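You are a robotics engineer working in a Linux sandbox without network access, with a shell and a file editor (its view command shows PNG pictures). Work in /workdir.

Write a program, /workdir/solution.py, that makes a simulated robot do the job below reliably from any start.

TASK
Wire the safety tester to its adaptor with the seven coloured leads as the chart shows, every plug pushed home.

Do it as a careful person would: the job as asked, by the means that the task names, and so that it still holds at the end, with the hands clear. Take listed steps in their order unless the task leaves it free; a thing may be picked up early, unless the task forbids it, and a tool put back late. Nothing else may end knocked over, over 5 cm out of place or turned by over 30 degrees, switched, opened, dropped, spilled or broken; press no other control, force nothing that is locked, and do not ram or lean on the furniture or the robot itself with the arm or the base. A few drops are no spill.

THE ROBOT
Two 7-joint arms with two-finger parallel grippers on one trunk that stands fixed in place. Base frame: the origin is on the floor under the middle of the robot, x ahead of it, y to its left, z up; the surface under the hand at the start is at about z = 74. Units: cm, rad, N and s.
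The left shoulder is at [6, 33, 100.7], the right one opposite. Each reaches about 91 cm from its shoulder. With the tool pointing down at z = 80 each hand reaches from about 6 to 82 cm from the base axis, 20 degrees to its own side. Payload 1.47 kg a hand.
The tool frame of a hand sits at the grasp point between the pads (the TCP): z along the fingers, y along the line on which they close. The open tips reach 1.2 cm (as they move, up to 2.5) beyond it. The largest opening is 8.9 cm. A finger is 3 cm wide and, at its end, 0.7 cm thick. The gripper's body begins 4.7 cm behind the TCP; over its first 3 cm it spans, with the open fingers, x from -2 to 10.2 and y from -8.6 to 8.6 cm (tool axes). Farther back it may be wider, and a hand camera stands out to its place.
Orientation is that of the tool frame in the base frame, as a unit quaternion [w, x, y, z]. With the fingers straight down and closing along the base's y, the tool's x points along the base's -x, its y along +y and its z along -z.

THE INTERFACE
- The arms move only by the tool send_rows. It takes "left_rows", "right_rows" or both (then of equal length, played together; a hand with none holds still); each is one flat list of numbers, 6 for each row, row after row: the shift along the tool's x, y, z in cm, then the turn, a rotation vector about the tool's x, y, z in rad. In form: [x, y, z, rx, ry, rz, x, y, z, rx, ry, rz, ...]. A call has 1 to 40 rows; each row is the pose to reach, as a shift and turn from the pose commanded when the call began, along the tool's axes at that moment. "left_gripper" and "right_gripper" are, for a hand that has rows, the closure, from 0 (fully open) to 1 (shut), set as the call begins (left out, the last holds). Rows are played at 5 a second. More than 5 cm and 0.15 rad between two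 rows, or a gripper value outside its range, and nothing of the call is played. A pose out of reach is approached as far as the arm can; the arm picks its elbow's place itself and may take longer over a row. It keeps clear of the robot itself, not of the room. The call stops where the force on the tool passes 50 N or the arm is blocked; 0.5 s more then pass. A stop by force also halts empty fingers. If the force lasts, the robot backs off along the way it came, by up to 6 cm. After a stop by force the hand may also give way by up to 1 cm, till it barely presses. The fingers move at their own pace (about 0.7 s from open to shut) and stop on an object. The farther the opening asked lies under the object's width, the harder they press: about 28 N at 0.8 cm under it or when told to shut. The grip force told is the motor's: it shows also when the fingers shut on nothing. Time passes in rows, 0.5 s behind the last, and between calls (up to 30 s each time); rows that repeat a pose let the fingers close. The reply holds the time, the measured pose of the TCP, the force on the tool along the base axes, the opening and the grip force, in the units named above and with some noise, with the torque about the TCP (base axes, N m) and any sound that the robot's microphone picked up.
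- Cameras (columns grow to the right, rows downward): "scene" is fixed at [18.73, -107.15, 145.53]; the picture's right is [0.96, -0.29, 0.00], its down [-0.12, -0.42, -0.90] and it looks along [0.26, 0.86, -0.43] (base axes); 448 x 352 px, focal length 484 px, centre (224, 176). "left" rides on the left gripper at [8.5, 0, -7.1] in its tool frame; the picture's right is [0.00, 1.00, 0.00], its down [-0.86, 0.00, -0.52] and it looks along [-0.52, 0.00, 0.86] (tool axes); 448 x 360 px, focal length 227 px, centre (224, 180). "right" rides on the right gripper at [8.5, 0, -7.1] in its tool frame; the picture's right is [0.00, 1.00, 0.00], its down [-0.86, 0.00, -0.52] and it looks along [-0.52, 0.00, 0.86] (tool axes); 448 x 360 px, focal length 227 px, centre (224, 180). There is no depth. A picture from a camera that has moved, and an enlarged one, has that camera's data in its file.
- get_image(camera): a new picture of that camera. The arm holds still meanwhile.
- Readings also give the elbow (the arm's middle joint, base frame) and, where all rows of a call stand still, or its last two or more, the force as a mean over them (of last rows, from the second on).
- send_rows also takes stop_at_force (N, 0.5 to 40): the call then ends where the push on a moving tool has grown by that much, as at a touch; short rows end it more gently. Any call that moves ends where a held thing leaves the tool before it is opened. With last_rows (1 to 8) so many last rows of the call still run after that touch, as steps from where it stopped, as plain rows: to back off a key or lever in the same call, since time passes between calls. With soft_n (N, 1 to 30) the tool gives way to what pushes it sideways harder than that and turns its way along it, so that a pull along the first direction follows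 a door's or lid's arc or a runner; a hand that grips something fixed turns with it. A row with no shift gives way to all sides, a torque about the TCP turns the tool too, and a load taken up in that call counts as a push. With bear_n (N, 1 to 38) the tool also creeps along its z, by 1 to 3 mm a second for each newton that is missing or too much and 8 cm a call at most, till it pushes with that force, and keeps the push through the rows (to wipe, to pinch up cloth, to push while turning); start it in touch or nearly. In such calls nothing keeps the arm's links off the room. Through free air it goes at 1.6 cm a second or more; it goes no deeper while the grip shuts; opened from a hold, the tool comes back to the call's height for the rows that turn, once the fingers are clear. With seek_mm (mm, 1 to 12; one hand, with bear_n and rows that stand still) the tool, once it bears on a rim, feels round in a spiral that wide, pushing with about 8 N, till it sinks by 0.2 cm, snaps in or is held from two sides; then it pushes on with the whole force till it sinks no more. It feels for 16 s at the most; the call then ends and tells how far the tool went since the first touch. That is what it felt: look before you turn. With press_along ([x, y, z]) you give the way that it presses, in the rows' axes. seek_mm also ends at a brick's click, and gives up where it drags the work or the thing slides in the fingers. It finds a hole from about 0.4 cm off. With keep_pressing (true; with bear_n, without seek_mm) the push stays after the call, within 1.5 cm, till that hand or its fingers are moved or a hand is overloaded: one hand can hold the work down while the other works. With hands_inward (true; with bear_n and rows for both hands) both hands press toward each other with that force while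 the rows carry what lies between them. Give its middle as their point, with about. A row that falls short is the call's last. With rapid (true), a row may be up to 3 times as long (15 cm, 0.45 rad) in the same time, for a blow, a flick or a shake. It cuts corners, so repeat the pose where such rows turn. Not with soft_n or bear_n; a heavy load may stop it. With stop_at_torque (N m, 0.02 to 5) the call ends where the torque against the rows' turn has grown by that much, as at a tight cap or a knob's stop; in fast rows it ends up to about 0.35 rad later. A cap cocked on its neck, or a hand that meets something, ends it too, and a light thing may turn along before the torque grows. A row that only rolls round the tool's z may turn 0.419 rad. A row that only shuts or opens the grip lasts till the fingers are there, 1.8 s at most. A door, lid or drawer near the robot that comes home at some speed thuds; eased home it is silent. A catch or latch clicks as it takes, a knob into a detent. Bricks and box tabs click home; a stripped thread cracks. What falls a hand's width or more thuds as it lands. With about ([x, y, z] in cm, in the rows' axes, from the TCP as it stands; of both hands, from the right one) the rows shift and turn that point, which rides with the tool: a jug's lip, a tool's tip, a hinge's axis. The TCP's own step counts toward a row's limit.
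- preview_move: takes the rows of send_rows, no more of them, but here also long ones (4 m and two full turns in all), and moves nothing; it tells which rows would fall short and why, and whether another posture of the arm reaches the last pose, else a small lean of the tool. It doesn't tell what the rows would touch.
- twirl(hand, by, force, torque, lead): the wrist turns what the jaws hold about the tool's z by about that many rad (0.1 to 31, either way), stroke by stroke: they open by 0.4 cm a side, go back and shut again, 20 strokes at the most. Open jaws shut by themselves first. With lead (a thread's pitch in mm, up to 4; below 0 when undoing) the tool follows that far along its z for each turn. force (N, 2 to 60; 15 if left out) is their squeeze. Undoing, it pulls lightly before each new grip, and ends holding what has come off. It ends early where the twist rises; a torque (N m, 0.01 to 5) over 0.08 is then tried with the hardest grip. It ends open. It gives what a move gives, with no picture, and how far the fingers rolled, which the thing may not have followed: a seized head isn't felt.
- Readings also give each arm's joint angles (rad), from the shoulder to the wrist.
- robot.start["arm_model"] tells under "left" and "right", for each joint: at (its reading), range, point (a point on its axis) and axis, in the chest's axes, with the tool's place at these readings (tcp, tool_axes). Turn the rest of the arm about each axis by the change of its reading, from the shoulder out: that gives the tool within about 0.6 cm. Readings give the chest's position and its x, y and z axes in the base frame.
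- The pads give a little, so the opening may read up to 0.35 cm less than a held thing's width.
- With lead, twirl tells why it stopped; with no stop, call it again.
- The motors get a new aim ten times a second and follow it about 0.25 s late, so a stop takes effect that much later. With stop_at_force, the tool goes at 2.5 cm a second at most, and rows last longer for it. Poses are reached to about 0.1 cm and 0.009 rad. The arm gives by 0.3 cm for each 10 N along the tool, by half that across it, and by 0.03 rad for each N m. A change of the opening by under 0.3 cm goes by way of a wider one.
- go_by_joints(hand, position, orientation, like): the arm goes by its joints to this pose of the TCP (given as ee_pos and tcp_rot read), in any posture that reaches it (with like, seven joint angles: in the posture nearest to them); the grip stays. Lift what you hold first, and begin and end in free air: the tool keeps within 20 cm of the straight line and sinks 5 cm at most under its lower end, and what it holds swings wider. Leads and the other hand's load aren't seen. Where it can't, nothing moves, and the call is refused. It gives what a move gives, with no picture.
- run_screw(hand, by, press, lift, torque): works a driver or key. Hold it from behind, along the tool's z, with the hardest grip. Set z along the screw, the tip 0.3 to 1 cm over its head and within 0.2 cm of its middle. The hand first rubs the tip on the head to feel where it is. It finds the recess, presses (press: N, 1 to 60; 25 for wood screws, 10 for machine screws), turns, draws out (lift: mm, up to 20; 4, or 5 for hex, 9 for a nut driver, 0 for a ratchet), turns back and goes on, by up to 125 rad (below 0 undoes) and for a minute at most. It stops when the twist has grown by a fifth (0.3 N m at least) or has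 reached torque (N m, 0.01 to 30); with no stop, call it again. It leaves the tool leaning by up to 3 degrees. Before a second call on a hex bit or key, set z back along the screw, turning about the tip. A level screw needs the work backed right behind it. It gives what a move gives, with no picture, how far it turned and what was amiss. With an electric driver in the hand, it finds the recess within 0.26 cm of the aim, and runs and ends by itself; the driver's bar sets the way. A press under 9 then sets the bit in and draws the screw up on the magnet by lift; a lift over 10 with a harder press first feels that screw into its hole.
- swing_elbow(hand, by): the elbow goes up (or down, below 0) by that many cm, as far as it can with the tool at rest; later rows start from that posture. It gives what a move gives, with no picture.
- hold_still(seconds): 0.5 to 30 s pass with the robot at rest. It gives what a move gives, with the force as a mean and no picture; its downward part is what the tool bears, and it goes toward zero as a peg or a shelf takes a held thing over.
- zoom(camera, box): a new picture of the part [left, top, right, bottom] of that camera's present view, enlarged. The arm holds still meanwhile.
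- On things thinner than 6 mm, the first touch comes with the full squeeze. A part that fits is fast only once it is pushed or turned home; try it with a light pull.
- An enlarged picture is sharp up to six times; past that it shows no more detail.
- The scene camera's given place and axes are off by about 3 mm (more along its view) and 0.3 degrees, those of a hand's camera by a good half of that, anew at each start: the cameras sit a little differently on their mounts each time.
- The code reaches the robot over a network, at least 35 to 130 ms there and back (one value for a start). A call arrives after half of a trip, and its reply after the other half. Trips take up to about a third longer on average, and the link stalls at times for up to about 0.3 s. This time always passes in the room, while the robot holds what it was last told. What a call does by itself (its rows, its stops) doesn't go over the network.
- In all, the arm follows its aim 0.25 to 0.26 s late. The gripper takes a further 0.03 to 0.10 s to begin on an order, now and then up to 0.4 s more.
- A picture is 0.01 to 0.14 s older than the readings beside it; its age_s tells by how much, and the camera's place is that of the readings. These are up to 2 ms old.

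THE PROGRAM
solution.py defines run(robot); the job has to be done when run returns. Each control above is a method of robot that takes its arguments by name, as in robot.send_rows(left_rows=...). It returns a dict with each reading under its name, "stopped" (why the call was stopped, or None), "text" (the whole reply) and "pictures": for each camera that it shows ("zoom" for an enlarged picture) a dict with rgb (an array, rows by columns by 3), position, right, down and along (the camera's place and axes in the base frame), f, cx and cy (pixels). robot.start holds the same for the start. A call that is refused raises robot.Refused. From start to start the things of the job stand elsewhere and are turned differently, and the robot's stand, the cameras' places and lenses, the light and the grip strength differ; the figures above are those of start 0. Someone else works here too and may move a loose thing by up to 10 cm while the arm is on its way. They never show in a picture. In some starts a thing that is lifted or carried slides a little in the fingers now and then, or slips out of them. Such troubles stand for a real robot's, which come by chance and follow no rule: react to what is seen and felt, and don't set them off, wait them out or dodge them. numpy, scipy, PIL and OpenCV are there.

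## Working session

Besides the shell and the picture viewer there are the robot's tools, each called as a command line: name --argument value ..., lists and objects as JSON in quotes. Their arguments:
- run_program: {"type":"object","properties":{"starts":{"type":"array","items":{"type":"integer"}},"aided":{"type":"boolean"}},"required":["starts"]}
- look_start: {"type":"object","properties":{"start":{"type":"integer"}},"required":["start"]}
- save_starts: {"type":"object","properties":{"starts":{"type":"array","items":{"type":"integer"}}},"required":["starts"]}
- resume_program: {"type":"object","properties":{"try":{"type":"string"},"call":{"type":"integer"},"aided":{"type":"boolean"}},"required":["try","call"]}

Start 0 reads:
clock: 0.0
left_ee_pos: [34.48, 18.54, 113.51]
left_tcp_rot: [0.0, 0.0, 1.0, 0.0]
left_force: [-0.2, 0.7, 0.1]
left_wrist_torque: [0.03, 0.01, -0.01]
left_finger_gap: 8.9
left_grip_force: 0.1
left_joint angles: [1.112, -0.576, -0.426, 2.021, -0.227, 1.651, -2.412]
left_elbow: [2.68, 44.51, 127.78]
right_ee_pos: [37.62, -10.88, 106.84]
right_tcp_rot: [0.0, 0.0, 1.0, 0.0]
right_force: [0.8, 0.4, -1.1]
right_wrist_torque: [0.01, 0.02, 0.02]
right_finger_gap: 8.88
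right_grip_force: 0.0
right_joint angles: [0.993, -0.333, -0.319, 2.068, -0.105, 1.393, -2.433]
right_elbow: [4.94, -38.11, 130.23]
chest position: [0.0, 0.01, 100.71]
chest axes: [[1.0, -0.0002, 0.0], [0.0002, 1.0, 0.0], [0.0, 0.0, 1.0]]
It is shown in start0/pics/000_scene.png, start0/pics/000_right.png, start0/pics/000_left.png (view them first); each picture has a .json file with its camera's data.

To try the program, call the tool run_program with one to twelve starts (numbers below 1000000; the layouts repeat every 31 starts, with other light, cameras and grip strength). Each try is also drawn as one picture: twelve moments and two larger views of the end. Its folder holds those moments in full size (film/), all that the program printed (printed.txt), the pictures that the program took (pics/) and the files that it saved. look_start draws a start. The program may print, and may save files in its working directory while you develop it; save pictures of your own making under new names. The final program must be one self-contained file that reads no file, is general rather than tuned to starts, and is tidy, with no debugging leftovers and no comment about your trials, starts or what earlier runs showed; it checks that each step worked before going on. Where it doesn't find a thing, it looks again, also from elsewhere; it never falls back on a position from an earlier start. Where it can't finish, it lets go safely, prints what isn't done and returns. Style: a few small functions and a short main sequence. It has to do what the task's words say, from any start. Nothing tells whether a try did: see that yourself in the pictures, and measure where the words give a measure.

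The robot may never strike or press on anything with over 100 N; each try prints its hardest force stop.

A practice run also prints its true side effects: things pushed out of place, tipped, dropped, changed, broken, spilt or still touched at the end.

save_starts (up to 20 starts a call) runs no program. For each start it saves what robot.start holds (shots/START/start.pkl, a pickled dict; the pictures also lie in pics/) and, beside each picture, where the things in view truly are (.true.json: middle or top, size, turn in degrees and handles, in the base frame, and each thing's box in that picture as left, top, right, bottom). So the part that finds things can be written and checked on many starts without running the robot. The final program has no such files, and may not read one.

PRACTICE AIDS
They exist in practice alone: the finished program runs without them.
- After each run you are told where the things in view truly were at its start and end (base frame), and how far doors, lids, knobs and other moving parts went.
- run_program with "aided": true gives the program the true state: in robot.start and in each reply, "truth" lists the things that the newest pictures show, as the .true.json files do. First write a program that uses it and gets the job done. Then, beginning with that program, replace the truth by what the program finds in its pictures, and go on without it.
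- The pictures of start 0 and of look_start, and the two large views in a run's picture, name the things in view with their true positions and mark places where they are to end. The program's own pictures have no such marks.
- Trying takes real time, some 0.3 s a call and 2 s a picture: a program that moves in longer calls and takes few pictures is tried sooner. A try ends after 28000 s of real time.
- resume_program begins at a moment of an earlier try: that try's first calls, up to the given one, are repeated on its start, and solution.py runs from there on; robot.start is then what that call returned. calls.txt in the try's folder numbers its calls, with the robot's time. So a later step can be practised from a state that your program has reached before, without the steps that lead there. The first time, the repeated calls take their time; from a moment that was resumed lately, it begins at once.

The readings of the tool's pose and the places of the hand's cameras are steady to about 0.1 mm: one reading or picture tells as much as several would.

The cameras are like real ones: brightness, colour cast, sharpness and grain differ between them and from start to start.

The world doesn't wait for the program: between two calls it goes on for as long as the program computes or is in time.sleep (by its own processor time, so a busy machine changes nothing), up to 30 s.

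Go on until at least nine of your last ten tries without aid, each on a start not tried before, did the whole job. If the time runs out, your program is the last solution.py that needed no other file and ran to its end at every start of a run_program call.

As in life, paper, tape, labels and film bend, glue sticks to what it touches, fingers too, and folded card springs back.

```bash
cd /workdir; ls -laR . | head -50; cat start0/pics/*.json; nproc; free -g; python3 -c "import cv2, scipy, numpy; print(cv2.__version__, scipy.__version__, numpy.__version__)"; pip list 2>/dev/null
```

```text
.:
total 16
drwxr-xr-x  4 agent agent 4096 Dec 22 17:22 .
drwxr-xr-x 22 root  root  4096 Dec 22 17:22 ..
drwxr-xr-x  2 agent agent 4096 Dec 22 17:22 pics
drwxr-xr-x  3 agent agent 4096 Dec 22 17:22 start0

./pics:
total 8
drwxr-xr-x 2 agent agent 4096 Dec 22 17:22 .
drwxr-xr-x 4 agent agent 4096 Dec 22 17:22 ..

./start0:
total 12
drwxr-xr-x 3 agent agent 4096 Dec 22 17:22 .
drwxr-xr-x 4 agent agent 4096 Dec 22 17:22 ..
drwxr-xr-x 2 agent agent 4096 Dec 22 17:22 pics

./start0/pics:
total 724
drwxr-xr-x 2 agent agent   4096 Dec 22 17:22 .
drwxr-xr-x 3 agent agent   4096 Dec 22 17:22 ..
-rw-r--r-- 1 agent agent    189 Jan  1  1970 000_left.json
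-rw-r--r-- 1 agent agent 237685 Jan  1  1970 000_left.png
-rw-r--r-- 1 agent agent    195 Jan  1  1970 000_right.json
-rw-r--r-- 1 agent agent 223428 Jan  1  1970 000_right.png
-rw-r--r-- 1 agent agent    198 Jan  1  1970 000_scene.json
-rw-r--r-- 1 agent agent 253895 Jan  1  1970 000_scene.png
{"position": [26.0, 18.6, 120.53], "right": [-0.0001, 1.0, 0.0002], "down": [0.8556, -0.0, 0.5177], "along": [0.5177, 0.0002, -0.8556], "f": 227.3, "cx": 224.0, "cy": 180.0, "age_s": 0.023}{"position": [29.12, -10.96, 114.02], "right": [-0.0002, 1.0, 0.0007], "down": [0.8557, -0.0001, 0.5174], "along": [0.5174, 0.0007, -0.8557], "f": 227.3, "cx": 224.0, "cy": 180.0, "age_s": 0.018}{"position": [18.73, -107.15, 145.53], "right": [0.9578, -0.2876, 0.0], "down": [-0.1247, -0.4152, -0.9011], "along": [0.2592, 0.8631, -0.4335], "f": 483.6, "cx": 224.0, "cy": 176.0, "age_s": 0.094}2
               total        used        free      shared  buff/cache   available
Mem:               3           0           3           0           0           3
Swap:              0           0           0
4.12.0 1.16.1 2.3.5
```

View /workdir/start0/pics/000_scene.png

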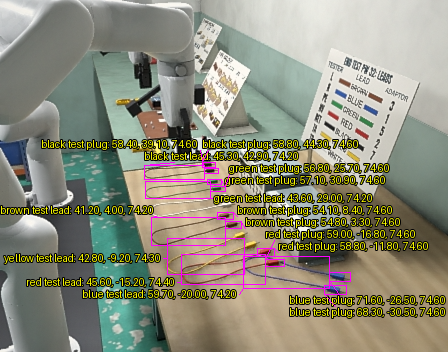

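View /workdir/start0/pics/000_right.png

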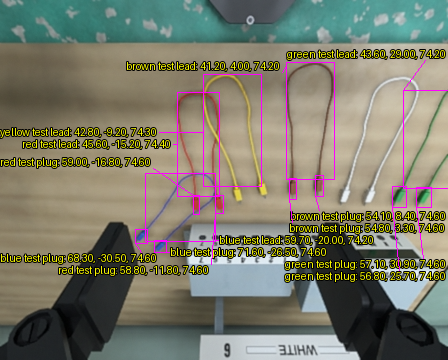

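View /workdir/start0/pics/000_left.png

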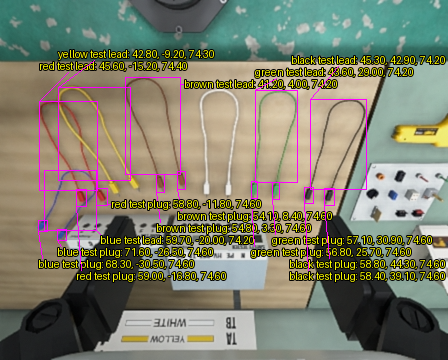

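save_starts --starts '[0,1,2,3,4,5,6,7,8,9,10,11,12,13,14,15,16,17,18,19]'

```text
shots/0: start.pkl, pics/000_scene.true.json, pics/000_right.true.json, pics/000_left.true.json
shots/1: start.pkl, pics/000_scene.true.json, pics/000_right.true.json, pics/000_left.true.json
shots/2: start.pkl, pics/000_scene.true.json, pics/000_right.true.json, pics/000_left.true.json
shots/3: start.pkl, pics/000_scene.true.json, pics/000_right.true.json, pics/000_left.true.json
shots/4: start.pkl, pics/000_scene.true.json, pics/000_right.true.json, pics/000_left.true.json
shots/5: start.pkl, pics/000_scene.true.json, pics/000_right.true.json, pics/000_left.true.json
shots/6: start.pkl, pics/000_scene.true.json, pics/000_right.true.json, pics/000_left.true.json
shots/7: start.pkl, pics/000_scene.true.json, pics/000_right.true.json, pics/000_left.true.json
shots/8: start.pkl, pics/000_scene.true.json, pics/000_right.true.json, pics/000_left.true.json
shots/9: start.pkl, pics/000_scene.true.json, pics/000_right.true.json, pics/000_left.true.json
shots/10: start.pkl, pics/000_scene.true.json, pics/000_right.true.json, pics/000_left.true.json
shots/11: start.pkl, pics/000_scene.true.json, pics/000_right.true.json, pics/000_left.true.json
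shots/12: start.pkl, pics/000_scene.true.json, pics/000_right.true.json, pics/000_left.true.json
shots/13: start.pkl, pics/000_scene.true.json, pics/000_right.true.json, pics/000_left.true.json
shots/14: start.pkl, pics/000_scene.true.json, pics/000_right.true.json, pics/000_left.true.json
shots/15: start.pkl, pics/000_scene.true.json, pics/000_right.true.json, pics/000_left.true.json
shots/16: start.pkl, pics/000_scene.true.json, pics/000_right.true.json, pics/000_left.true.json
shots/17: start.pkl, pics/000_scene.true.json, pics/000_right.true.json, pics/000_left.true.json
shots/18: start.pkl, pics/000_scene.true.json, pics/000_right.true.json, pics/000_left.true.json
shots/19: start.pkl, pics/000_scene.true.json, pics/000_right.true.json, pics/000_left.true.json
```

look_start --start 1

```text
clock: 0.0
left_ee_pos: [35.85, 15.73, 113.63]
left_tcp_rot: [0.0, 0.0, 1.0, 0.0]
left_force: [0.4, 0.5, 0.5]
left_wrist_torque: [0.02, -0.01, 0.0]
left_finger_gap: 8.88
left_grip_force: 0.0
left_joint angles: [1.145, -0.482, -0.442, 1.957, -0.201, 1.625, -2.403]
left_elbow: [4.1, 42.4, 129.01]
right_ee_pos: [35.38, -16.83, 111.94]
right_tcp_rot: [0.0, 0.0, 1.0, 0.0]
right_force: [-0.1, -1.2, 0.3]
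right_wrist_torque: [-0.01, -0.01, -0.01]
right_finger_gap: 8.85
right_grip_force: 0.1
right_joint angles: [1.124, -0.531, -0.436, 2.039, -0.216, 1.59, -2.405]
right_elbow: [3.59, -43.5, 128.37]
chest position: [-0.01, -0.01, 100.68]
chest axes: [[1.0, 0.0, 0.0], [0.0, 1.0, 0.0], [0.0, 0.0, 1.0]]
pictures: runs/002_start1/pics/000_scene.png, runs/002_start1/pics/000_right.png, runs/002_start1/pics/000_left.png
```

```bash
cd /workdir; ls shots/0 shots/0/pics; python3 -c "
import json
for c in ['scene','left','right']:
    d=json.load(open(f'shots/0/pics/000_{c}.true.json'))
    print(c)
    if isinstance(d,dict):
        for k,v in d.items():
            if isinstance(v,list):
                for e in v: print('  ',e)
            else: print(k,v)
    else:
        for e in d: print('  ',e)
"
python3 -c "
import pickle
d=pickle.load(open('shots/0/start.pkl','rb'))
for k,v in d.items():
    if k!='pictures': print(k,v)
print({k:list(v) for k,v in d['pictures'].items()})
"
```

```text
shots/0:
pics
start.pkl

shots/0/pics:
000_left.json
000_left.png
000_left.true.json
000_right.json
000_right.png
000_right.true.json
000_scene.json
000_scene.png
000_scene.true.json
scene
time_s 0.0
   {'name': 'brown test lead', 'centre': [41.2, 4.0, 74.2], 'corners': [[52.6, 3.0, 74.6], [51.8, 8.1, 74.6], [32.7, 5.6, 74.2], [33.4, -0.1, 74.2]], 'top_z': 74.6, 'box': [151, 217, 225, 245]}
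   {'name': 'brown test plug', 'centre': [54.1, 8.4, 74.6], 'size': [1.2, 1.2, 5.0], 'yaw': -82.0, 'tilt': 90, 'foot_top_z': [74.0, 75.2], 'box': [217, 212, 233, 219]}
   {'name': 'brown test plug', 'centre': [54.8, 3.3, 74.6], 'size': [1.2, 1.2, 5.0], 'yaw': -82.0, 'tilt': 90, 'foot_top_z': [74.0, 75.2], 'box': [225, 221, 241, 228]}
   {'name': 'blue test lead', 'centre': [59.7, -20.0, 74.2], 'corners': [[69.8, -25.1, 74.6], [55.2, -12.8, 74.2], [51.6, -16.4, 74.2], [66.5, -29.0, 74.6]], 'top_z': 74.6, 'box': [243, 256, 329, 288]}
   {'name': 'blue test plug', 'centre': [71.6, -26.5, 74.6], 'size': [1.2, 1.2, 5.0], 'yaw': -130.0, 'tilt': 90, 'foot_top_z': [74.0, 75.2], 'box': [329, 272, 350, 281]}
   {'name': 'blue test plug', 'centre': [68.3, -30.5, 74.6], 'size': [1.2, 1.2, 5.0], 'yaw': -130.0, 'tilt': 90, 'foot_top_z': [74.0, 75.2], 'box': [324, 285, 346, 294]}
   {'name': 'green test lead', 'centre': [43.6, 29.0, 74.2], 'corners': [[54.5, 25.9, 74.6], [54.8, 31.1, 74.6], [35.3, 32.0, 74.2], [35.2, 26.5, 74.2]], 'top_z': 74.6, 'box': [145, 181, 210, 198]}
   {'name': 'green test plug', 'centre': [57.1, 30.9, 74.6], 'size': [1.2, 1.2, 5.0], 'yaw': -93.0, 'tilt': 90, 'foot_top_z': [74.0, 75.2], 'box': [207, 179, 221, 184]}
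   {'name': 'green test plug', 'centre': [56.8, 25.7, 74.6], 'size': [1.2, 1.2, 5.0], 'yaw': -93.0, 'tilt': 90, 'foot_top_z': [74.0, 75.2], 'box': [210, 186, 225, 191]}
   {'name': 'red test lead', 'centre': [45.6, -15.2, 74.4], 'corners': [[56.7, -16.8, 74.7], [56.5, -12.3, 74.6], [36.9, -13.0, 74.5], [37.2, -18.1, 74.3]], 'top_z': 74.7, 'box': [181, 254, 265, 284]}
   {'name': 'red test plug', 'centre': [58.8, -11.8, 74.6], 'size': [1.2, 1.2, 5.0], 'yaw': -79.0, 'tilt': 90, 'foot_top_z': [74.0, 75.2], 'box': [257, 248, 274, 256]}
   {'name': 'red test plug', 'centre': [59.0, -16.8, 74.6], 'size': [1.2, 1.2, 5.0], 'yaw': -90.0, 'tilt': 89, 'foot_top_z': [74.0, 75.3], 'box': [265, 259, 284, 266]}
   {'name': 'black test lead', 'centre': [45.3, 42.9, 74.2], 'corners': [[56.5, 44.5, 74.6], [37.1, 46.2, 74.2], [36.7, 40.7, 74.2], [56.1, 39.4, 74.6]], 'top_z': 74.6, 'box': [144, 165, 204, 179]}
   {'name': 'black test plug', 'centre': [58.8, 44.3, 74.6], 'size': [1.2, 1.2, 5.0], 'yaw': -95.0, 'tilt': 90, 'foot_top_z': [74.0, 75.2], 'box': [202, 162, 215, 167]}
   {'name': 'black test plug', 'centre': [58.4, 39.1, 74.6], 'size': [1.2, 1.2, 5.0], 'yaw': -95.0, 'tilt': 90, 'foot_top_z': [74.0, 75.2], 'box': [204, 168, 218, 173]}
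   {'name': 'yellow test lead', 'centre': [42.8, -9.2, 74.3], 'corners': [[54.1, -8.4, 74.6], [52.7, -3.6, 74.6], [33.9, -9.2, 74.2], [35.2, -13.7, 74.2]], 'top_z': 74.6, 'box': [167, 238, 244, 274]}
left
time_s 0.0
   {'name': 'brown test lead', 'centre': [41.2, 4.0, 74.2], 'corners': [[52.6, 3.0, 74.6], [51.8, 8.1, 74.6], [32.7, 5.6, 74.2], [33.4, -0.1, 74.2]], 'top_z': 74.6, 'box': [125, 77, 180, 174]}
   {'name': 'brown test plug', 'centre': [54.1, 8.4, 74.6], 'size': [1.2, 1.2, 5.0], 'yaw': -82.0, 'tilt': 90, 'foot_top_z': [74.0, 75.2], 'box': [177, 171, 185, 189]}
   {'name': 'brown test plug', 'centre': [54.8, 3.3, 74.6], 'size': [1.2, 1.2, 5.0], 'yaw': -82.0, 'tilt': 90, 'foot_top_z': [74.0, 75.2], 'box': [156, 174, 164, 192]}
   {'name': 'blue test lead', 'centre': [59.7, -20.0, 74.2], 'corners': [[69.8, -25.1, 74.6], [55.2, -12.8, 74.2], [51.6, -16.4, 74.2], [66.5, -29.0, 74.6]], 'top_z': 74.6, 'box': [44, 170, 96, 230]}
   {'name': 'blue test plug', 'centre': [71.6, -26.5, 74.6], 'size': [1.2, 1.2, 5.0], 'yaw': -130.0, 'tilt': 90, 'foot_top_z': [74.0, 75.2], 'box': [57, 229, 66, 240]}
   {'name': 'blue test plug', 'centre': [68.3, -30.5, 74.6], 'size': [1.2, 1.2, 5.0], 'yaw': -130.0, 'tilt': 90, 'foot_top_z': [74.0, 75.2], 'box': [38, 220, 47, 231]}
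   {'name': 'green test lead', 'centre': [43.6, 29.0, 74.2], 'corners': [[54.5, 25.9, 74.6], [54.8, 31.1, 74.6], [35.3, 32.0, 74.2], [35.2, 26.5, 74.2]], 'top_z': 74.6, 'box': [255, 90, 297, 182]}
   {'name': 'green test plug', 'centre': [57.1, 30.9, 74.6], 'size': [1.2, 1.2, 5.0], 'yaw': -93.0, 'tilt': 90, 'foot_top_z': [74.0, 75.2], 'box': [272, 182, 279, 199]}
   {'name': 'green test plug', 'centre': [56.8, 25.7, 74.6], 'size': [1.2, 1.2, 5.0], 'yaw': -93.0, 'tilt': 90, 'foot_top_z': [74.0, 75.2], 'box': [251, 181, 257, 198]}
   {'name': 'red test lead', 'centre': [45.6, -15.2, 74.4], 'corners': [[56.7, -16.8, 74.7], [56.5, -12.3, 74.6], [36.9, -13.0, 74.5], [37.2, -18.1, 74.3]], 'top_z': 74.7, 'box': [39, 101, 97, 190]}
   {'name': 'red test plug', 'centre': [58.8, -11.8, 74.6], 'size': [1.2, 1.2, 5.0], 'yaw': -79.0, 'tilt': 90, 'foot_top_z': [74.0, 75.2], 'box': [96, 188, 107, 205]}
   {'name': 'red test plug', 'centre': [59.0, -16.8, 74.6], 'size': [1.2, 1.2, 5.0], 'yaw': -90.0, 'tilt': 89, 'foot_top_z': [74.0, 75.3], 'box': [76, 189, 86, 206]}
   {'name': 'black test lead', 'centre': [45.3, 42.9, 74.2], 'corners': [[56.5, 44.5, 74.6], [37.1, 46.2, 74.2], [36.7, 40.7, 74.2], [56.1, 39.4, 74.6]], 'top_z': 74.6, 'box': [310, 99, 366, 189]}
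   {'name': 'black test plug', 'centre': [58.8, 44.3, 74.6], 'size': [1.2, 1.2, 5.0], 'yaw': -95.0, 'tilt': 90, 'foot_top_z': [74.0, 75.2], 'box': [324, 188, 334, 205]}
   {'name': 'black test plug', 'centre': [58.4, 39.1, 74.6], 'size': [1.2, 1.2, 5.0], 'yaw': -95.0, 'tilt': 90, 'foot_top_z': [74.0, 75.2], 'box': [304, 187, 313, 203]}
   {'name': 'yellow test lead', 'centre': [42.8, -9.2, 74.3], 'corners': [[54.1, -8.4, 74.6], [52.7, -3.6, 74.6], [33.9, -9.2, 74.2], [35.2, -13.7, 74.2]], 'top_z': 74.6, 'box': [58, 87, 130, 180]}
right
time_s 0.0
   {'name': 'brown test lead', 'centre': [41.2, 4.0, 74.2], 'corners': [[52.6, 3.0, 74.6], [51.8, 8.1, 74.6], [32.7, 5.6, 74.2], [33.4, -0.1, 74.2]], 'top_z': 74.6, 'box': [286, 62, 334, 179]}
   {'name': 'brown test plug', 'centre': [54.1, 8.4, 74.6], 'size': [1.2, 1.2, 5.0], 'yaw': -82.0, 'tilt': 90, 'foot_top_z': [74.0, 75.2], 'box': [315, 175, 323, 196]}
   {'name': 'brown test plug', 'centre': [54.8, 3.3, 74.6], 'size': [1.2, 1.2, 5.0], 'yaw': -82.0, 'tilt': 90, 'foot_top_z': [74.0, 75.2], 'box': [289, 178, 296, 199]}
   {'name': 'blue test lead', 'centre': [59.7, -20.0, 74.2], 'corners': [[69.8, -25.1, 74.6], [55.2, -12.8, 74.2], [51.6, -16.4, 74.2], [66.5, -29.0, 74.6]], 'top_z': 74.6, 'box': [145, 173, 215, 241]}
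   {'name': 'blue test plug', 'centre': [71.6, -26.5, 74.6], 'size': [1.2, 1.2, 5.0], 'yaw': -130.0, 'tilt': 90, 'foot_top_z': [74.0, 75.2], 'box': [154, 240, 166, 252]}
   {'name': 'blue test plug', 'centre': [68.3, -30.5, 74.6], 'size': [1.2, 1.2, 5.0], 'yaw': -130.0, 'tilt': 90, 'foot_top_z': [74.0, 75.2], 'box': [135, 229, 147, 243]}
   {'name': 'green test lead', 'centre': [43.6, 29.0, 74.2], 'corners': [[54.5, 25.9, 74.6], [54.8, 31.1, 74.6], [35.3, 32.0, 74.2], [35.2, 26.5, 74.2]], 'top_z': 74.6, 'box': [403, 90, 448, 188]}
   {'name': 'green test plug', 'centre': [57.1, 30.9, 74.6], 'size': [1.2, 1.2, 5.0], 'yaw': -93.0, 'tilt': 90, 'foot_top_z': [74.0, 75.2], 'box': [416, 187, 431, 207]}
   {'name': 'green test plug', 'centre': [56.8, 25.7, 74.6], 'size': [1.2, 1.2, 5.0], 'yaw': -93.0, 'tilt': 90, 'foot_top_z': [74.0, 75.2], 'box': [392, 186, 406, 207]}
   {'name': 'red test lead', 'centre': [45.6, -15.2, 74.4], 'corners': [[56.7, -16.8, 74.7], [56.5, -12.3, 74.6], [36.9, -13.0, 74.5], [37.2, -18.1, 74.3]], 'top_z': 74.7, 'box': [177, 92, 219, 196]}
   {'name': 'red test plug', 'centre': [58.8, -11.8, 74.6], 'size': [1.2, 1.2, 5.0], 'yaw': -79.0, 'tilt': 90, 'foot_top_z': [74.0, 75.2], 'box': [215, 195, 223, 213]}
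   {'name': 'red test plug', 'centre': [59.0, -16.8, 74.6], 'size': [1.2, 1.2, 5.0], 'yaw': -90.0, 'tilt': 89, 'foot_top_z': [74.0, 75.3], 'box': [193, 195, 199, 214]}
   {'name': 'black test lead', 'centre': [45.3, 42.9, 74.2], 'corners': [[56.5, 44.5, 74.6], [37.1, 46.2, 74.2], [36.7, 40.7, 74.2], [56.1, 39.4, 74.6]], 'top_z': 74.6}
   {'name': 'black test plug', 'centre': [58.8, 44.3, 74.6], 'size': [1.2, 1.2, 5.0], 'yaw': -95.0, 'tilt': 90, 'foot_top_z': [74.0, 75.2]}
   {'name': 'black test plug', 'centre': [58.4, 39.1, 74.6], 'size': [1.2, 1.2, 5.0], 'yaw': -95.0, 'tilt': 90, 'foot_top_z': [74.0, 75.2]}
   {'name': 'yellow test lead', 'centre': [42.8, -9.2, 74.3], 'corners': [[54.1, -8.4, 74.6], [52.7, -3.6, 74.6], [33.9, -9.2, 74.2], [35.2, -13.7, 74.2]], 'top_z': 74.6, 'box': [203, 74, 261, 186]}
stopped None
text clock: 0.0
left_ee_pos: [34.48, 18.54, 113.51]
left_tcp_rot: [0.0, 0.0, 1.0, 0.0]
left_force: [-0.2, 0.7, 0.1]
left_wrist_torque: [0.03, 0.01, -0.01]
left_finger_gap: 8.9
left_grip_force: 0.1
left_joint angles: [1.112, -0.576, -0.426, 2.021, -0.227, 1.651, -2.412]
left_elbow: [2.68, 44.51, 127.78]
right_ee_pos: [37.62, -10.88, 106.84]
right_tcp_rot: [0.0, 0.0, 1.0, 0.0]
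right_force: [0.8, 0.4, -1.1]
right_wrist_torque: [0.01, 0.02, 0.02]
right_finger_gap: 8.88
right_grip_force: 0.0
right_joint angles: [0.993, -0.333, -0.319, 2.068, -0.105, 1.393, -2.433]
right_elbow: [4.94, -38.11, 130.23]
chest position: [0.0, 0.01, 100.71]
chest axes: [[1.0, -0.0002, 0.0], [0.0002, 1.0, 0.0], [0.0, 0.0, 1.0]]
clock 0.0
left_ee_pos [34.48, 18.54, 113.51]
left_tcp_rot [0.0, 0.0, 1.0, 0.0]
left_force [-0.2, 0.7, 0.1]
left_wrist_torque [0.03, 0.01, -0.01]
left_finger_gap 8.9
left_grip_force 0.1
left_joint angles [1.112, -0.576, -0.426, 2.021, -0.227, 1.651, -2.412]
left_elbow [2.68, 44.51, 127.78]
right_ee_pos [37.62, -10.88, 106.84]
right_tcp_rot [0.0, 0.0, 1.0, 0.0]
right_force [0.8, 0.4, -1.1]
right_wrist_torque [0.01, 0.02, 0.02]
right_finger_gap 8.88
right_grip_force 0.0
right_joint angles [0.993, -0.333, -0.319, 2.068, -0.105, 1.393, -2.433]
right_elbow [4.94, -38.11, 130.23]
chest position [0.0, 0.01, 100.71]
chest axes [[1.0, -0.0002, 0.0], [0.0002, 1.0, 0.0], [0.0, 0.0, 1.0]]
arm_model {'left': {'at': [1.11108, -0.57509, -0.42534, 2.02092, -0.22707, 1.65178, -2.41274], 'range': [[-3.05433, 3.05433], [-2.02458, 2.05949], [-3.05433, 3.05433], [-0.05236, 3.15905], [-3.05433, 3.05433], [-1.65806, 3.10669], [-3.05433, 3.05433]], 'point': [[6.0, 33.0, 0.0], [6.0, 33.0, 0.0], [-1.07, 47.28, 24.59], [2.65, 44.65, 27.19], [28.82, 23.62, 37.49], [28.82, 23.62, 37.49], [34.49, 18.55, 27.79]], 'axis': [[0.0, 0.0, -1.0], [0.8961, 0.4438, 0.0], [0.2414, -0.4874, -0.8391], [0.6626, 0.7146, -0.2245], [-0.7434, 0.6639, -0.0809], [0.6661, 0.7458, -0.0001], [0.0, 0.0, 1.0]], 'slides': [False, False, False, False, False, False, False], 'tcp': [34.49, 18.55, 12.81], 'tool_axes': [[-1.0, 0.0001, 0.0], [0.0001, 1.0, 0.0], [0.0, 0.0, -1.0]]}, 'right': {'at': [0.99239, -0.33336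, -0.31922, 2.06769, -0.1042, 1.39295, -2.43334], 'range': [[-3.05433, 3.05433], [-2.02458, 2.05949], [-3.05433, 3.05433], [-0.05236, 3.15905], [-3.05433, 3.05433], [-1.65806, 3.10669], [-3.05433, 3.05433]], 'point': [[6.0, -33.0, 0.0], [6.0, -33.0, 0.0], [0.76, -41.03, 27.69], [4.71, -37.99, 29.32], [31.88, -15.78, 30.83], [31.88, -15.78, 30.83], [37.65, -10.84, 21.13]], 'axis': [[0.0, 0.0, 1.0], [-0.8373, 0.5467, 0.0], [-0.1789, -0.274, 0.9449], [-0.6329, 0.7674, 0.1027], [0.7475, 0.6402, -0.1773], [-0.6504, 0.7596, 0.0004], [-0.0006, 0.0, -1.0]], 'slides': [False, False, False, False, False, False, False], 'tcp': [37.64, -10.84, 6.15], 'tool_axes': [[-1.0, 0.0001, 0.0006], [0.0001, 1.0, 0.0], [-0.0006, 0.0, -1.0]]}}
{'scene': ['position', 'right', 'down', 'along', 'f', 'cx', 'cy', 'age_s', 'rgb'], 'right': ['position', 'right', 'down', 'along', 'f', 'cx', 'cy', 'age_s', 'rgb'], 'left': ['position', 'right', 'down', 'along', 'f', 'cx', 'cy', 'age_s', 'rgb']}
```

```bash
cd /workdir; mkdir -p tmp; cat > tools_mont.py <<'E'
import sys
from PIL import Image, ImageDraw
def mont(paths, out, cols=3, scale=1.0, labels=None):
    ims=[Image.open(p).convert('RGB') if isinstance(p,str) else Image.fromarray(p) for p in paths]
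    ims=[i.resize((int(i.width*scale),int(i.height*scale)),Image.LANCZOS) for i in ims]
    w=max(i.width for i in ims); h=max(i.height for i in ims)
    rows=(len(ims)+cols-1)//cols
    M=Image.new('RGB',(w*cols,h*rows))
    for k,i in enumerate(ims):
        M.paste(i,((k%cols)*w,(k//cols)*h))
        t=labels[k] if labels else (paths[k][-28:] if isinstance(paths[k],str) else str(k))
        ImageDraw.Draw(M).text(((k%cols)*w+3,(k//cols)*h+3),t,fill=(255,0,255))
    M.save(out)
if __name__=='__main__':
    mont(sys.argv[4:],sys.argv[1],int(sys.argv[2]),float(sys.argv[3]))
E
python3 tools_mont.py tmp/a.png 2 2 shots/0/pics/000_scene.png shots/0/pics/000_left.png shots/0/pics/000_right.png shots/1/pics/000_scene.png
python3 tools_mont.py tmp/b.png 4 1 shots/{1,2,3,4,5,6,7,8,9,10,11,12}/pics/000_scene.png
python3 tools_mont.py tmp/c.png 4 1 shots/{1,2,3,4,5,6,7,8,9,10,11,12}/pics/000_left.png
```

```text
(no output)
```

View /workdir/tmp/a.png

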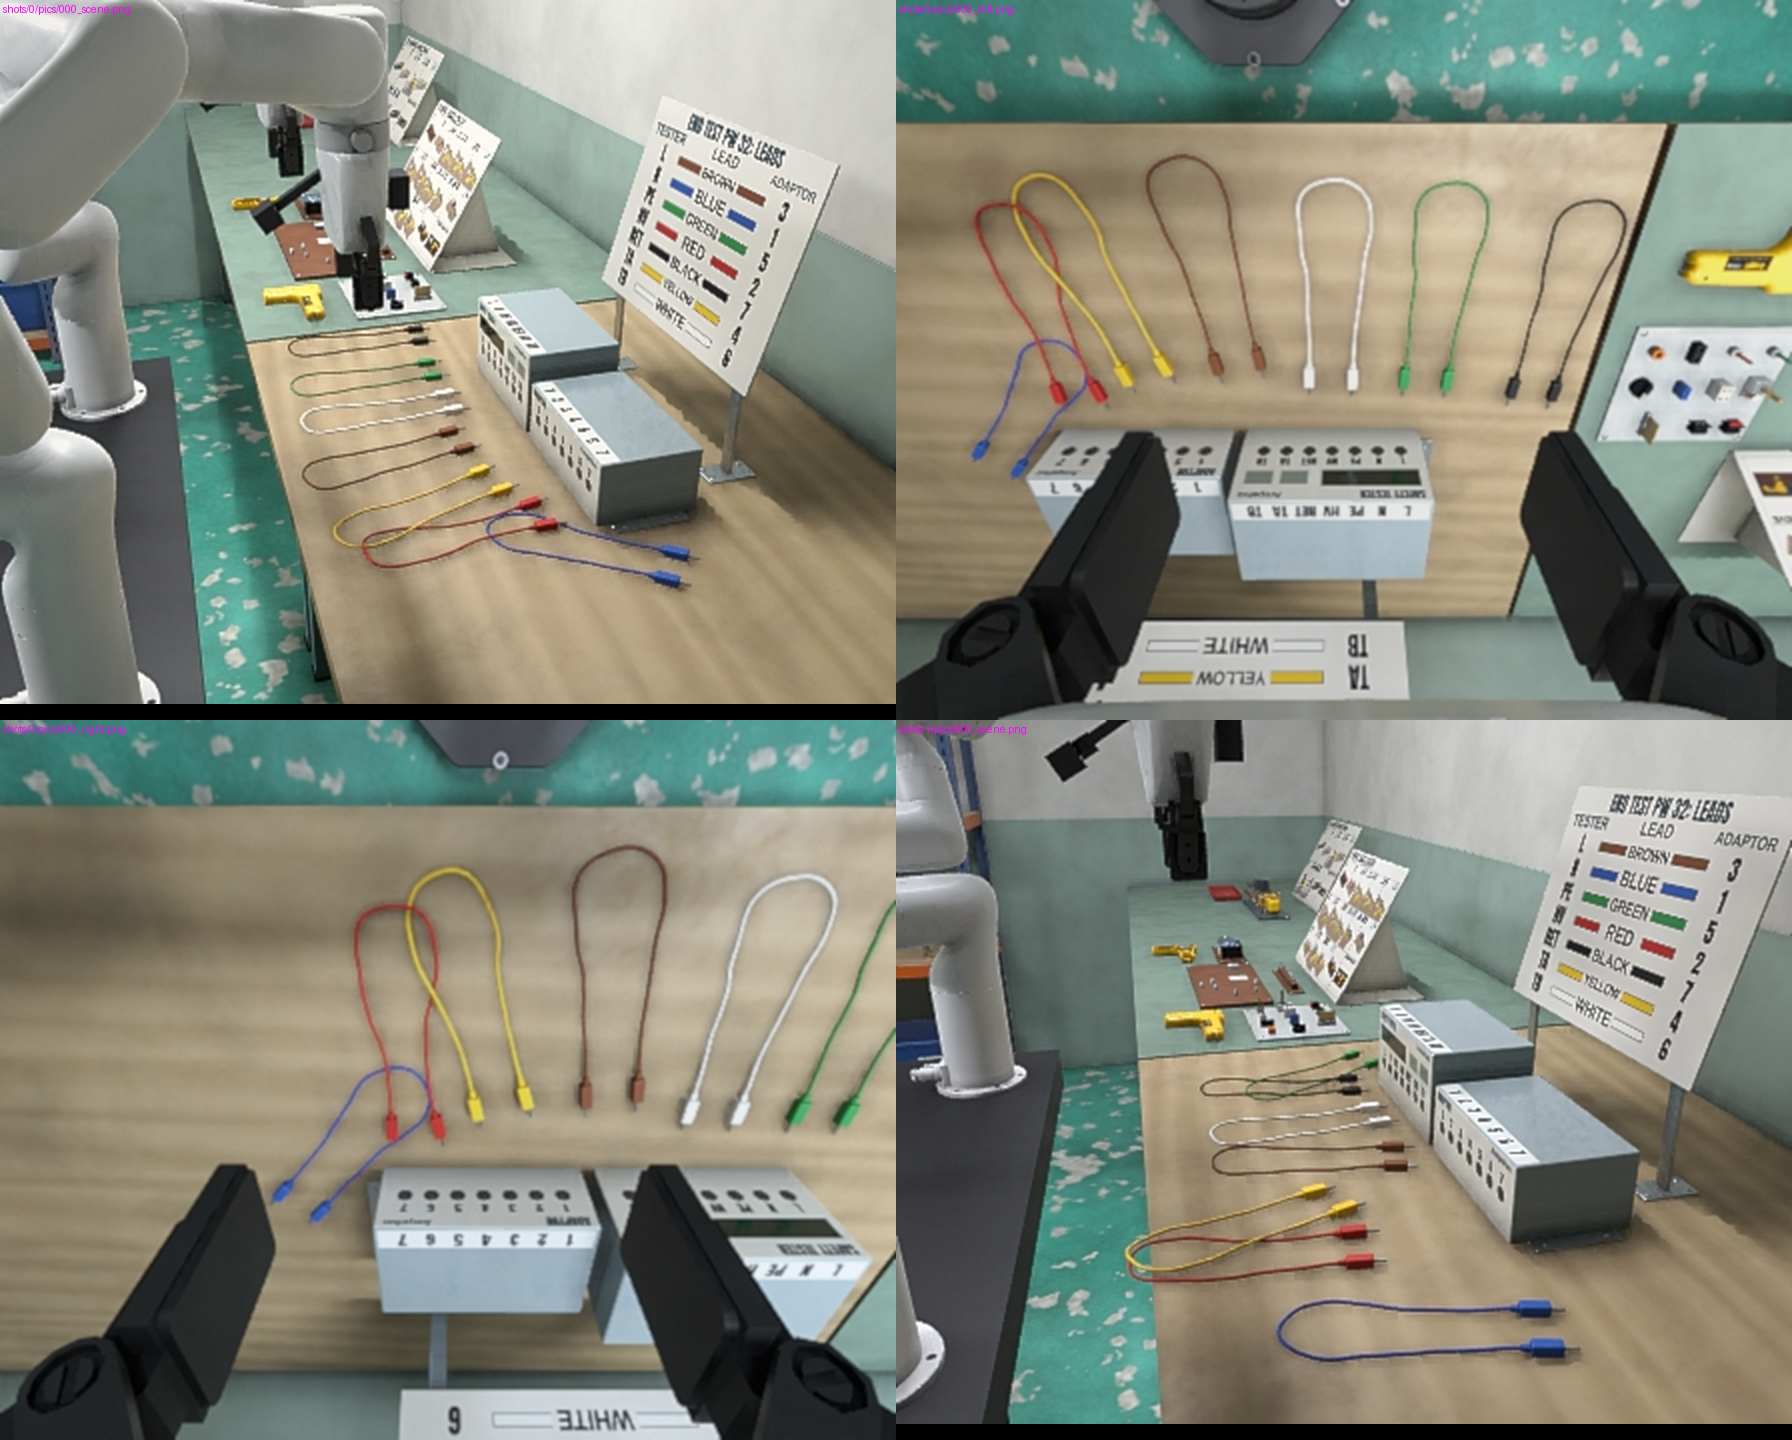

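View /workdir/tmp/b.png

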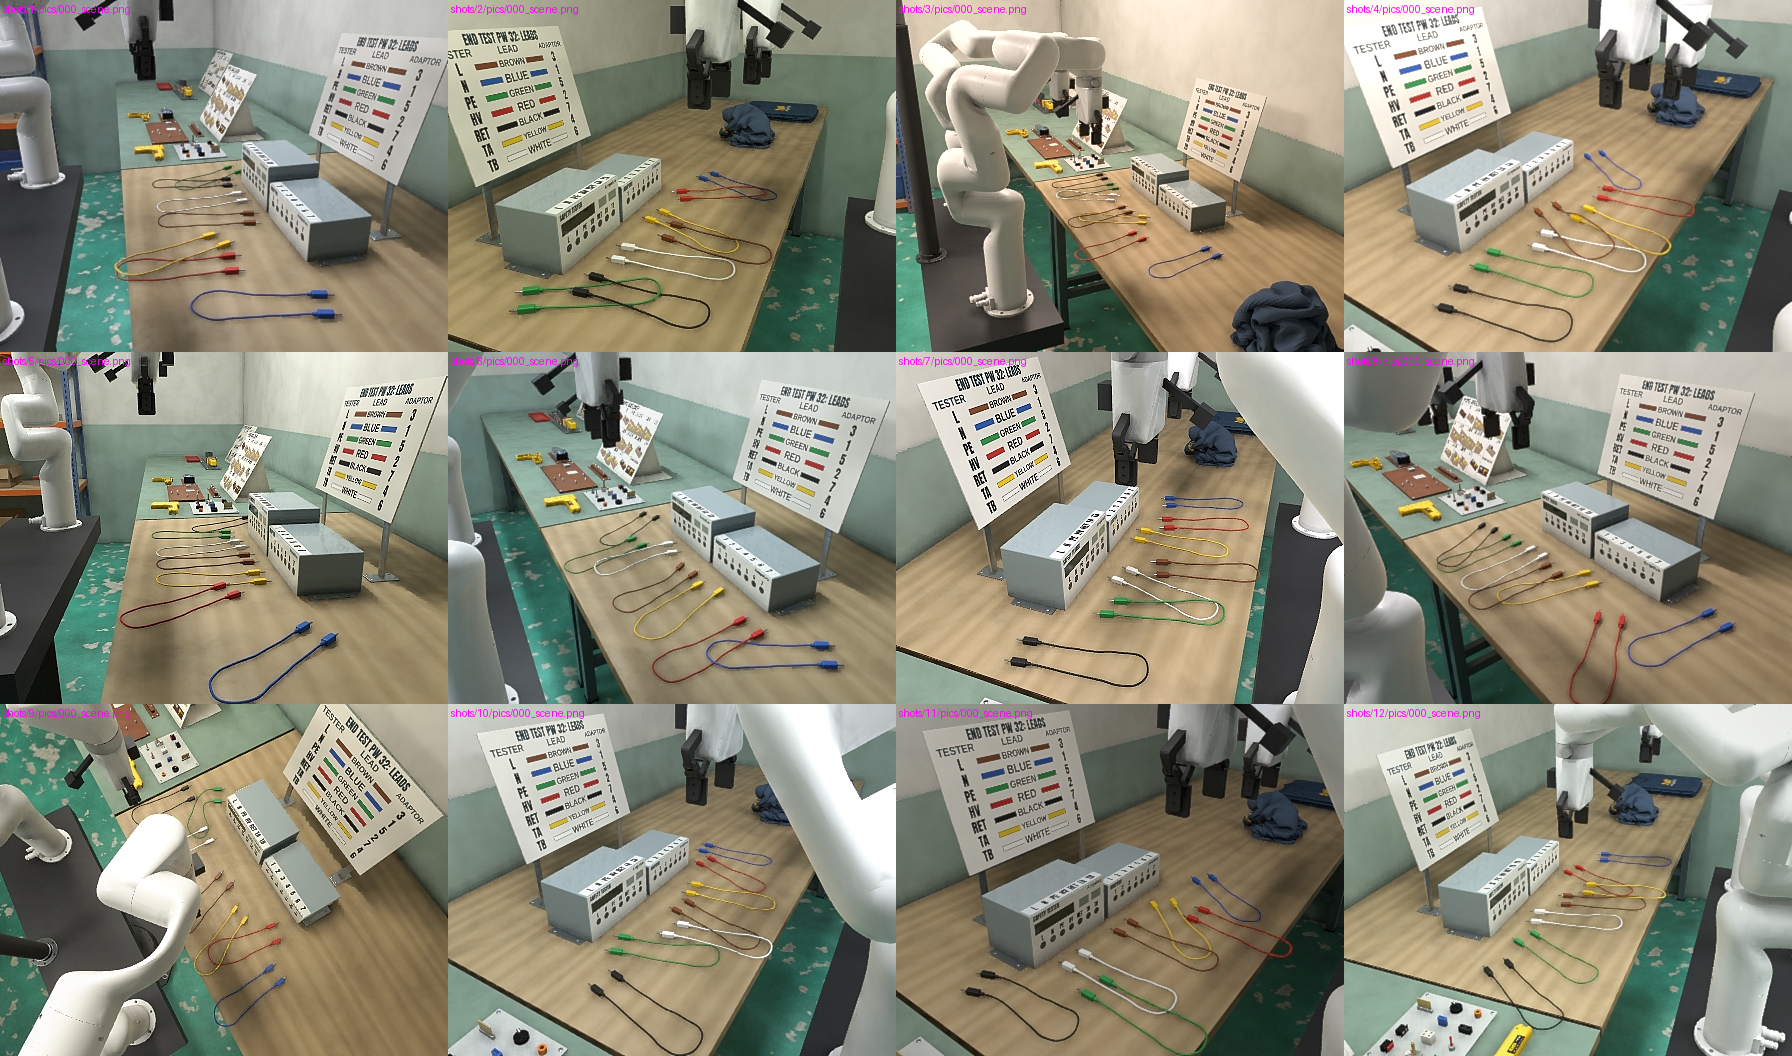

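View /workdir/tmp/c.png

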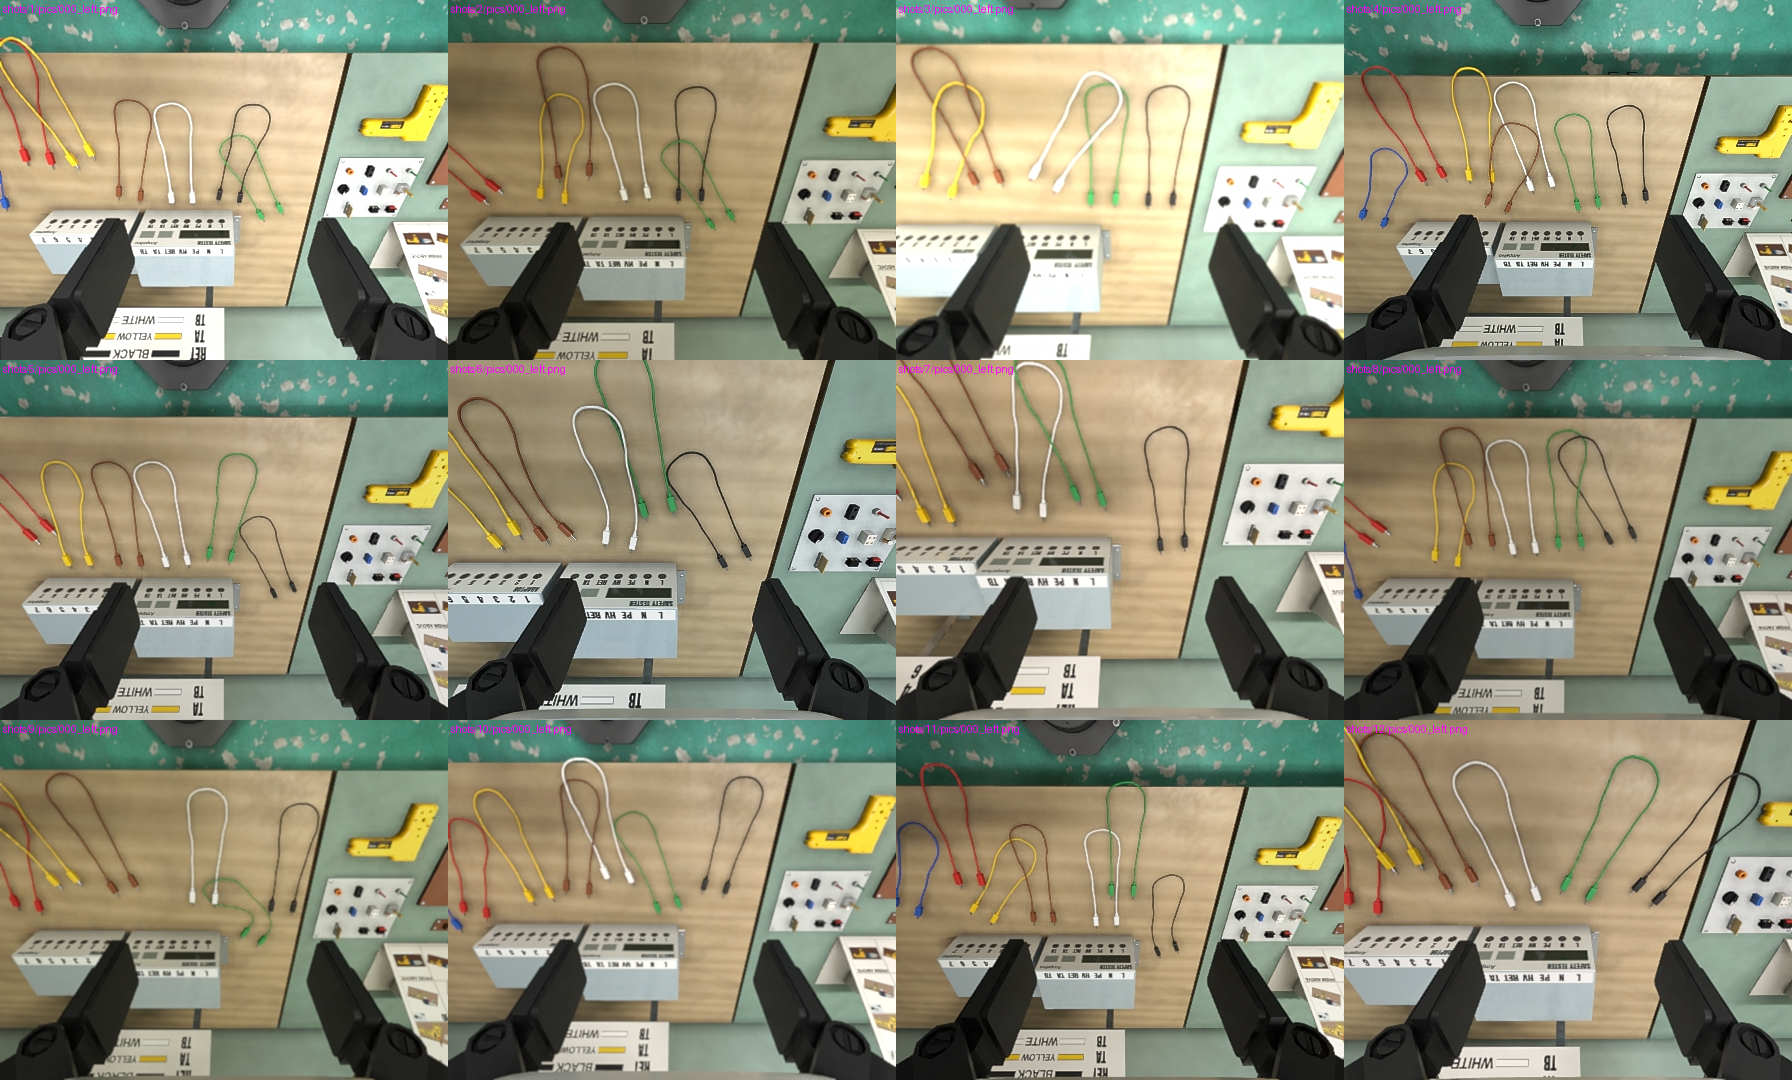

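save_starts --starts '[20,21,22,23,24,25,26,27,28,29,30,31,32,33,34,35,36,37,38,39]'

```text
shots/20: start.pkl, pics/000_scene.true.json, pics/000_right.true.json, pics/000_left.true.json
shots/21: start.pkl, pics/000_scene.true.json, pics/000_right.true.json, pics/000_left.true.json
shots/22: start.pkl, pics/000_scene.true.json, pics/000_right.true.json, pics/000_left.true.json
shots/23: start.pkl, pics/000_scene.true.json, pics/000_right.true.json, pics/000_left.true.json
shots/24: start.pkl, pics/000_scene.true.json, pics/000_right.true.json, pics/000_left.true.json
shots/25: start.pkl, pics/000_scene.true.json, pics/000_right.true.json, pics/000_left.true.json
shots/26: start.pkl, pics/000_scene.true.json, pics/000_right.true.json, pics/000_left.true.json
shots/27: start.pkl, pics/000_scene.true.json, pics/000_right.true.json, pics/000_left.true.json
shots/28: start.pkl, pics/000_scene.true.json, pics/000_right.true.json, pics/000_left.true.json
shots/29: start.pkl, pics/000_scene.true.json, pics/000_right.true.json, pics/000_left.true.json
shots/30: start.pkl, pics/000_scene.true.json, pics/000_right.true.json, pics/000_left.true.json
shots/31: start.pkl, pics/000_scene.true.json, pics/000_right.true.json, pics/000_left.true.json
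shots/32: start.pkl, pics/000_scene.true.json, pics/000_right.true.json, pics/000_left.true.json
shots/33: start.pkl, pics/000_scene.true.json, pics/000_right.true.json, pics/000_left.true.json
shots/34: start.pkl, pics/000_scene.true.json, pics/000_right.true.json, pics/000_left.true.json
shots/35: start.pkl, pics/000_scene.true.json, pics/000_right.true.json, pics/000_left.true.json
shots/36: start.pkl, pics/000_scene.true.json, pics/000_right.true.json, pics/000_left.true.json
shots/37: start.pkl, pics/000_scene.true.json, pics/000_right.true.json, pics/000_left.true.json
shots/38: start.pkl, pics/000_scene.true.json, pics/000_right.true.json, pics/000_left.true.json
shots/39: start.pkl, pics/000_scene.true.json, pics/000_right.true.json, pics/000_left.true.json
```

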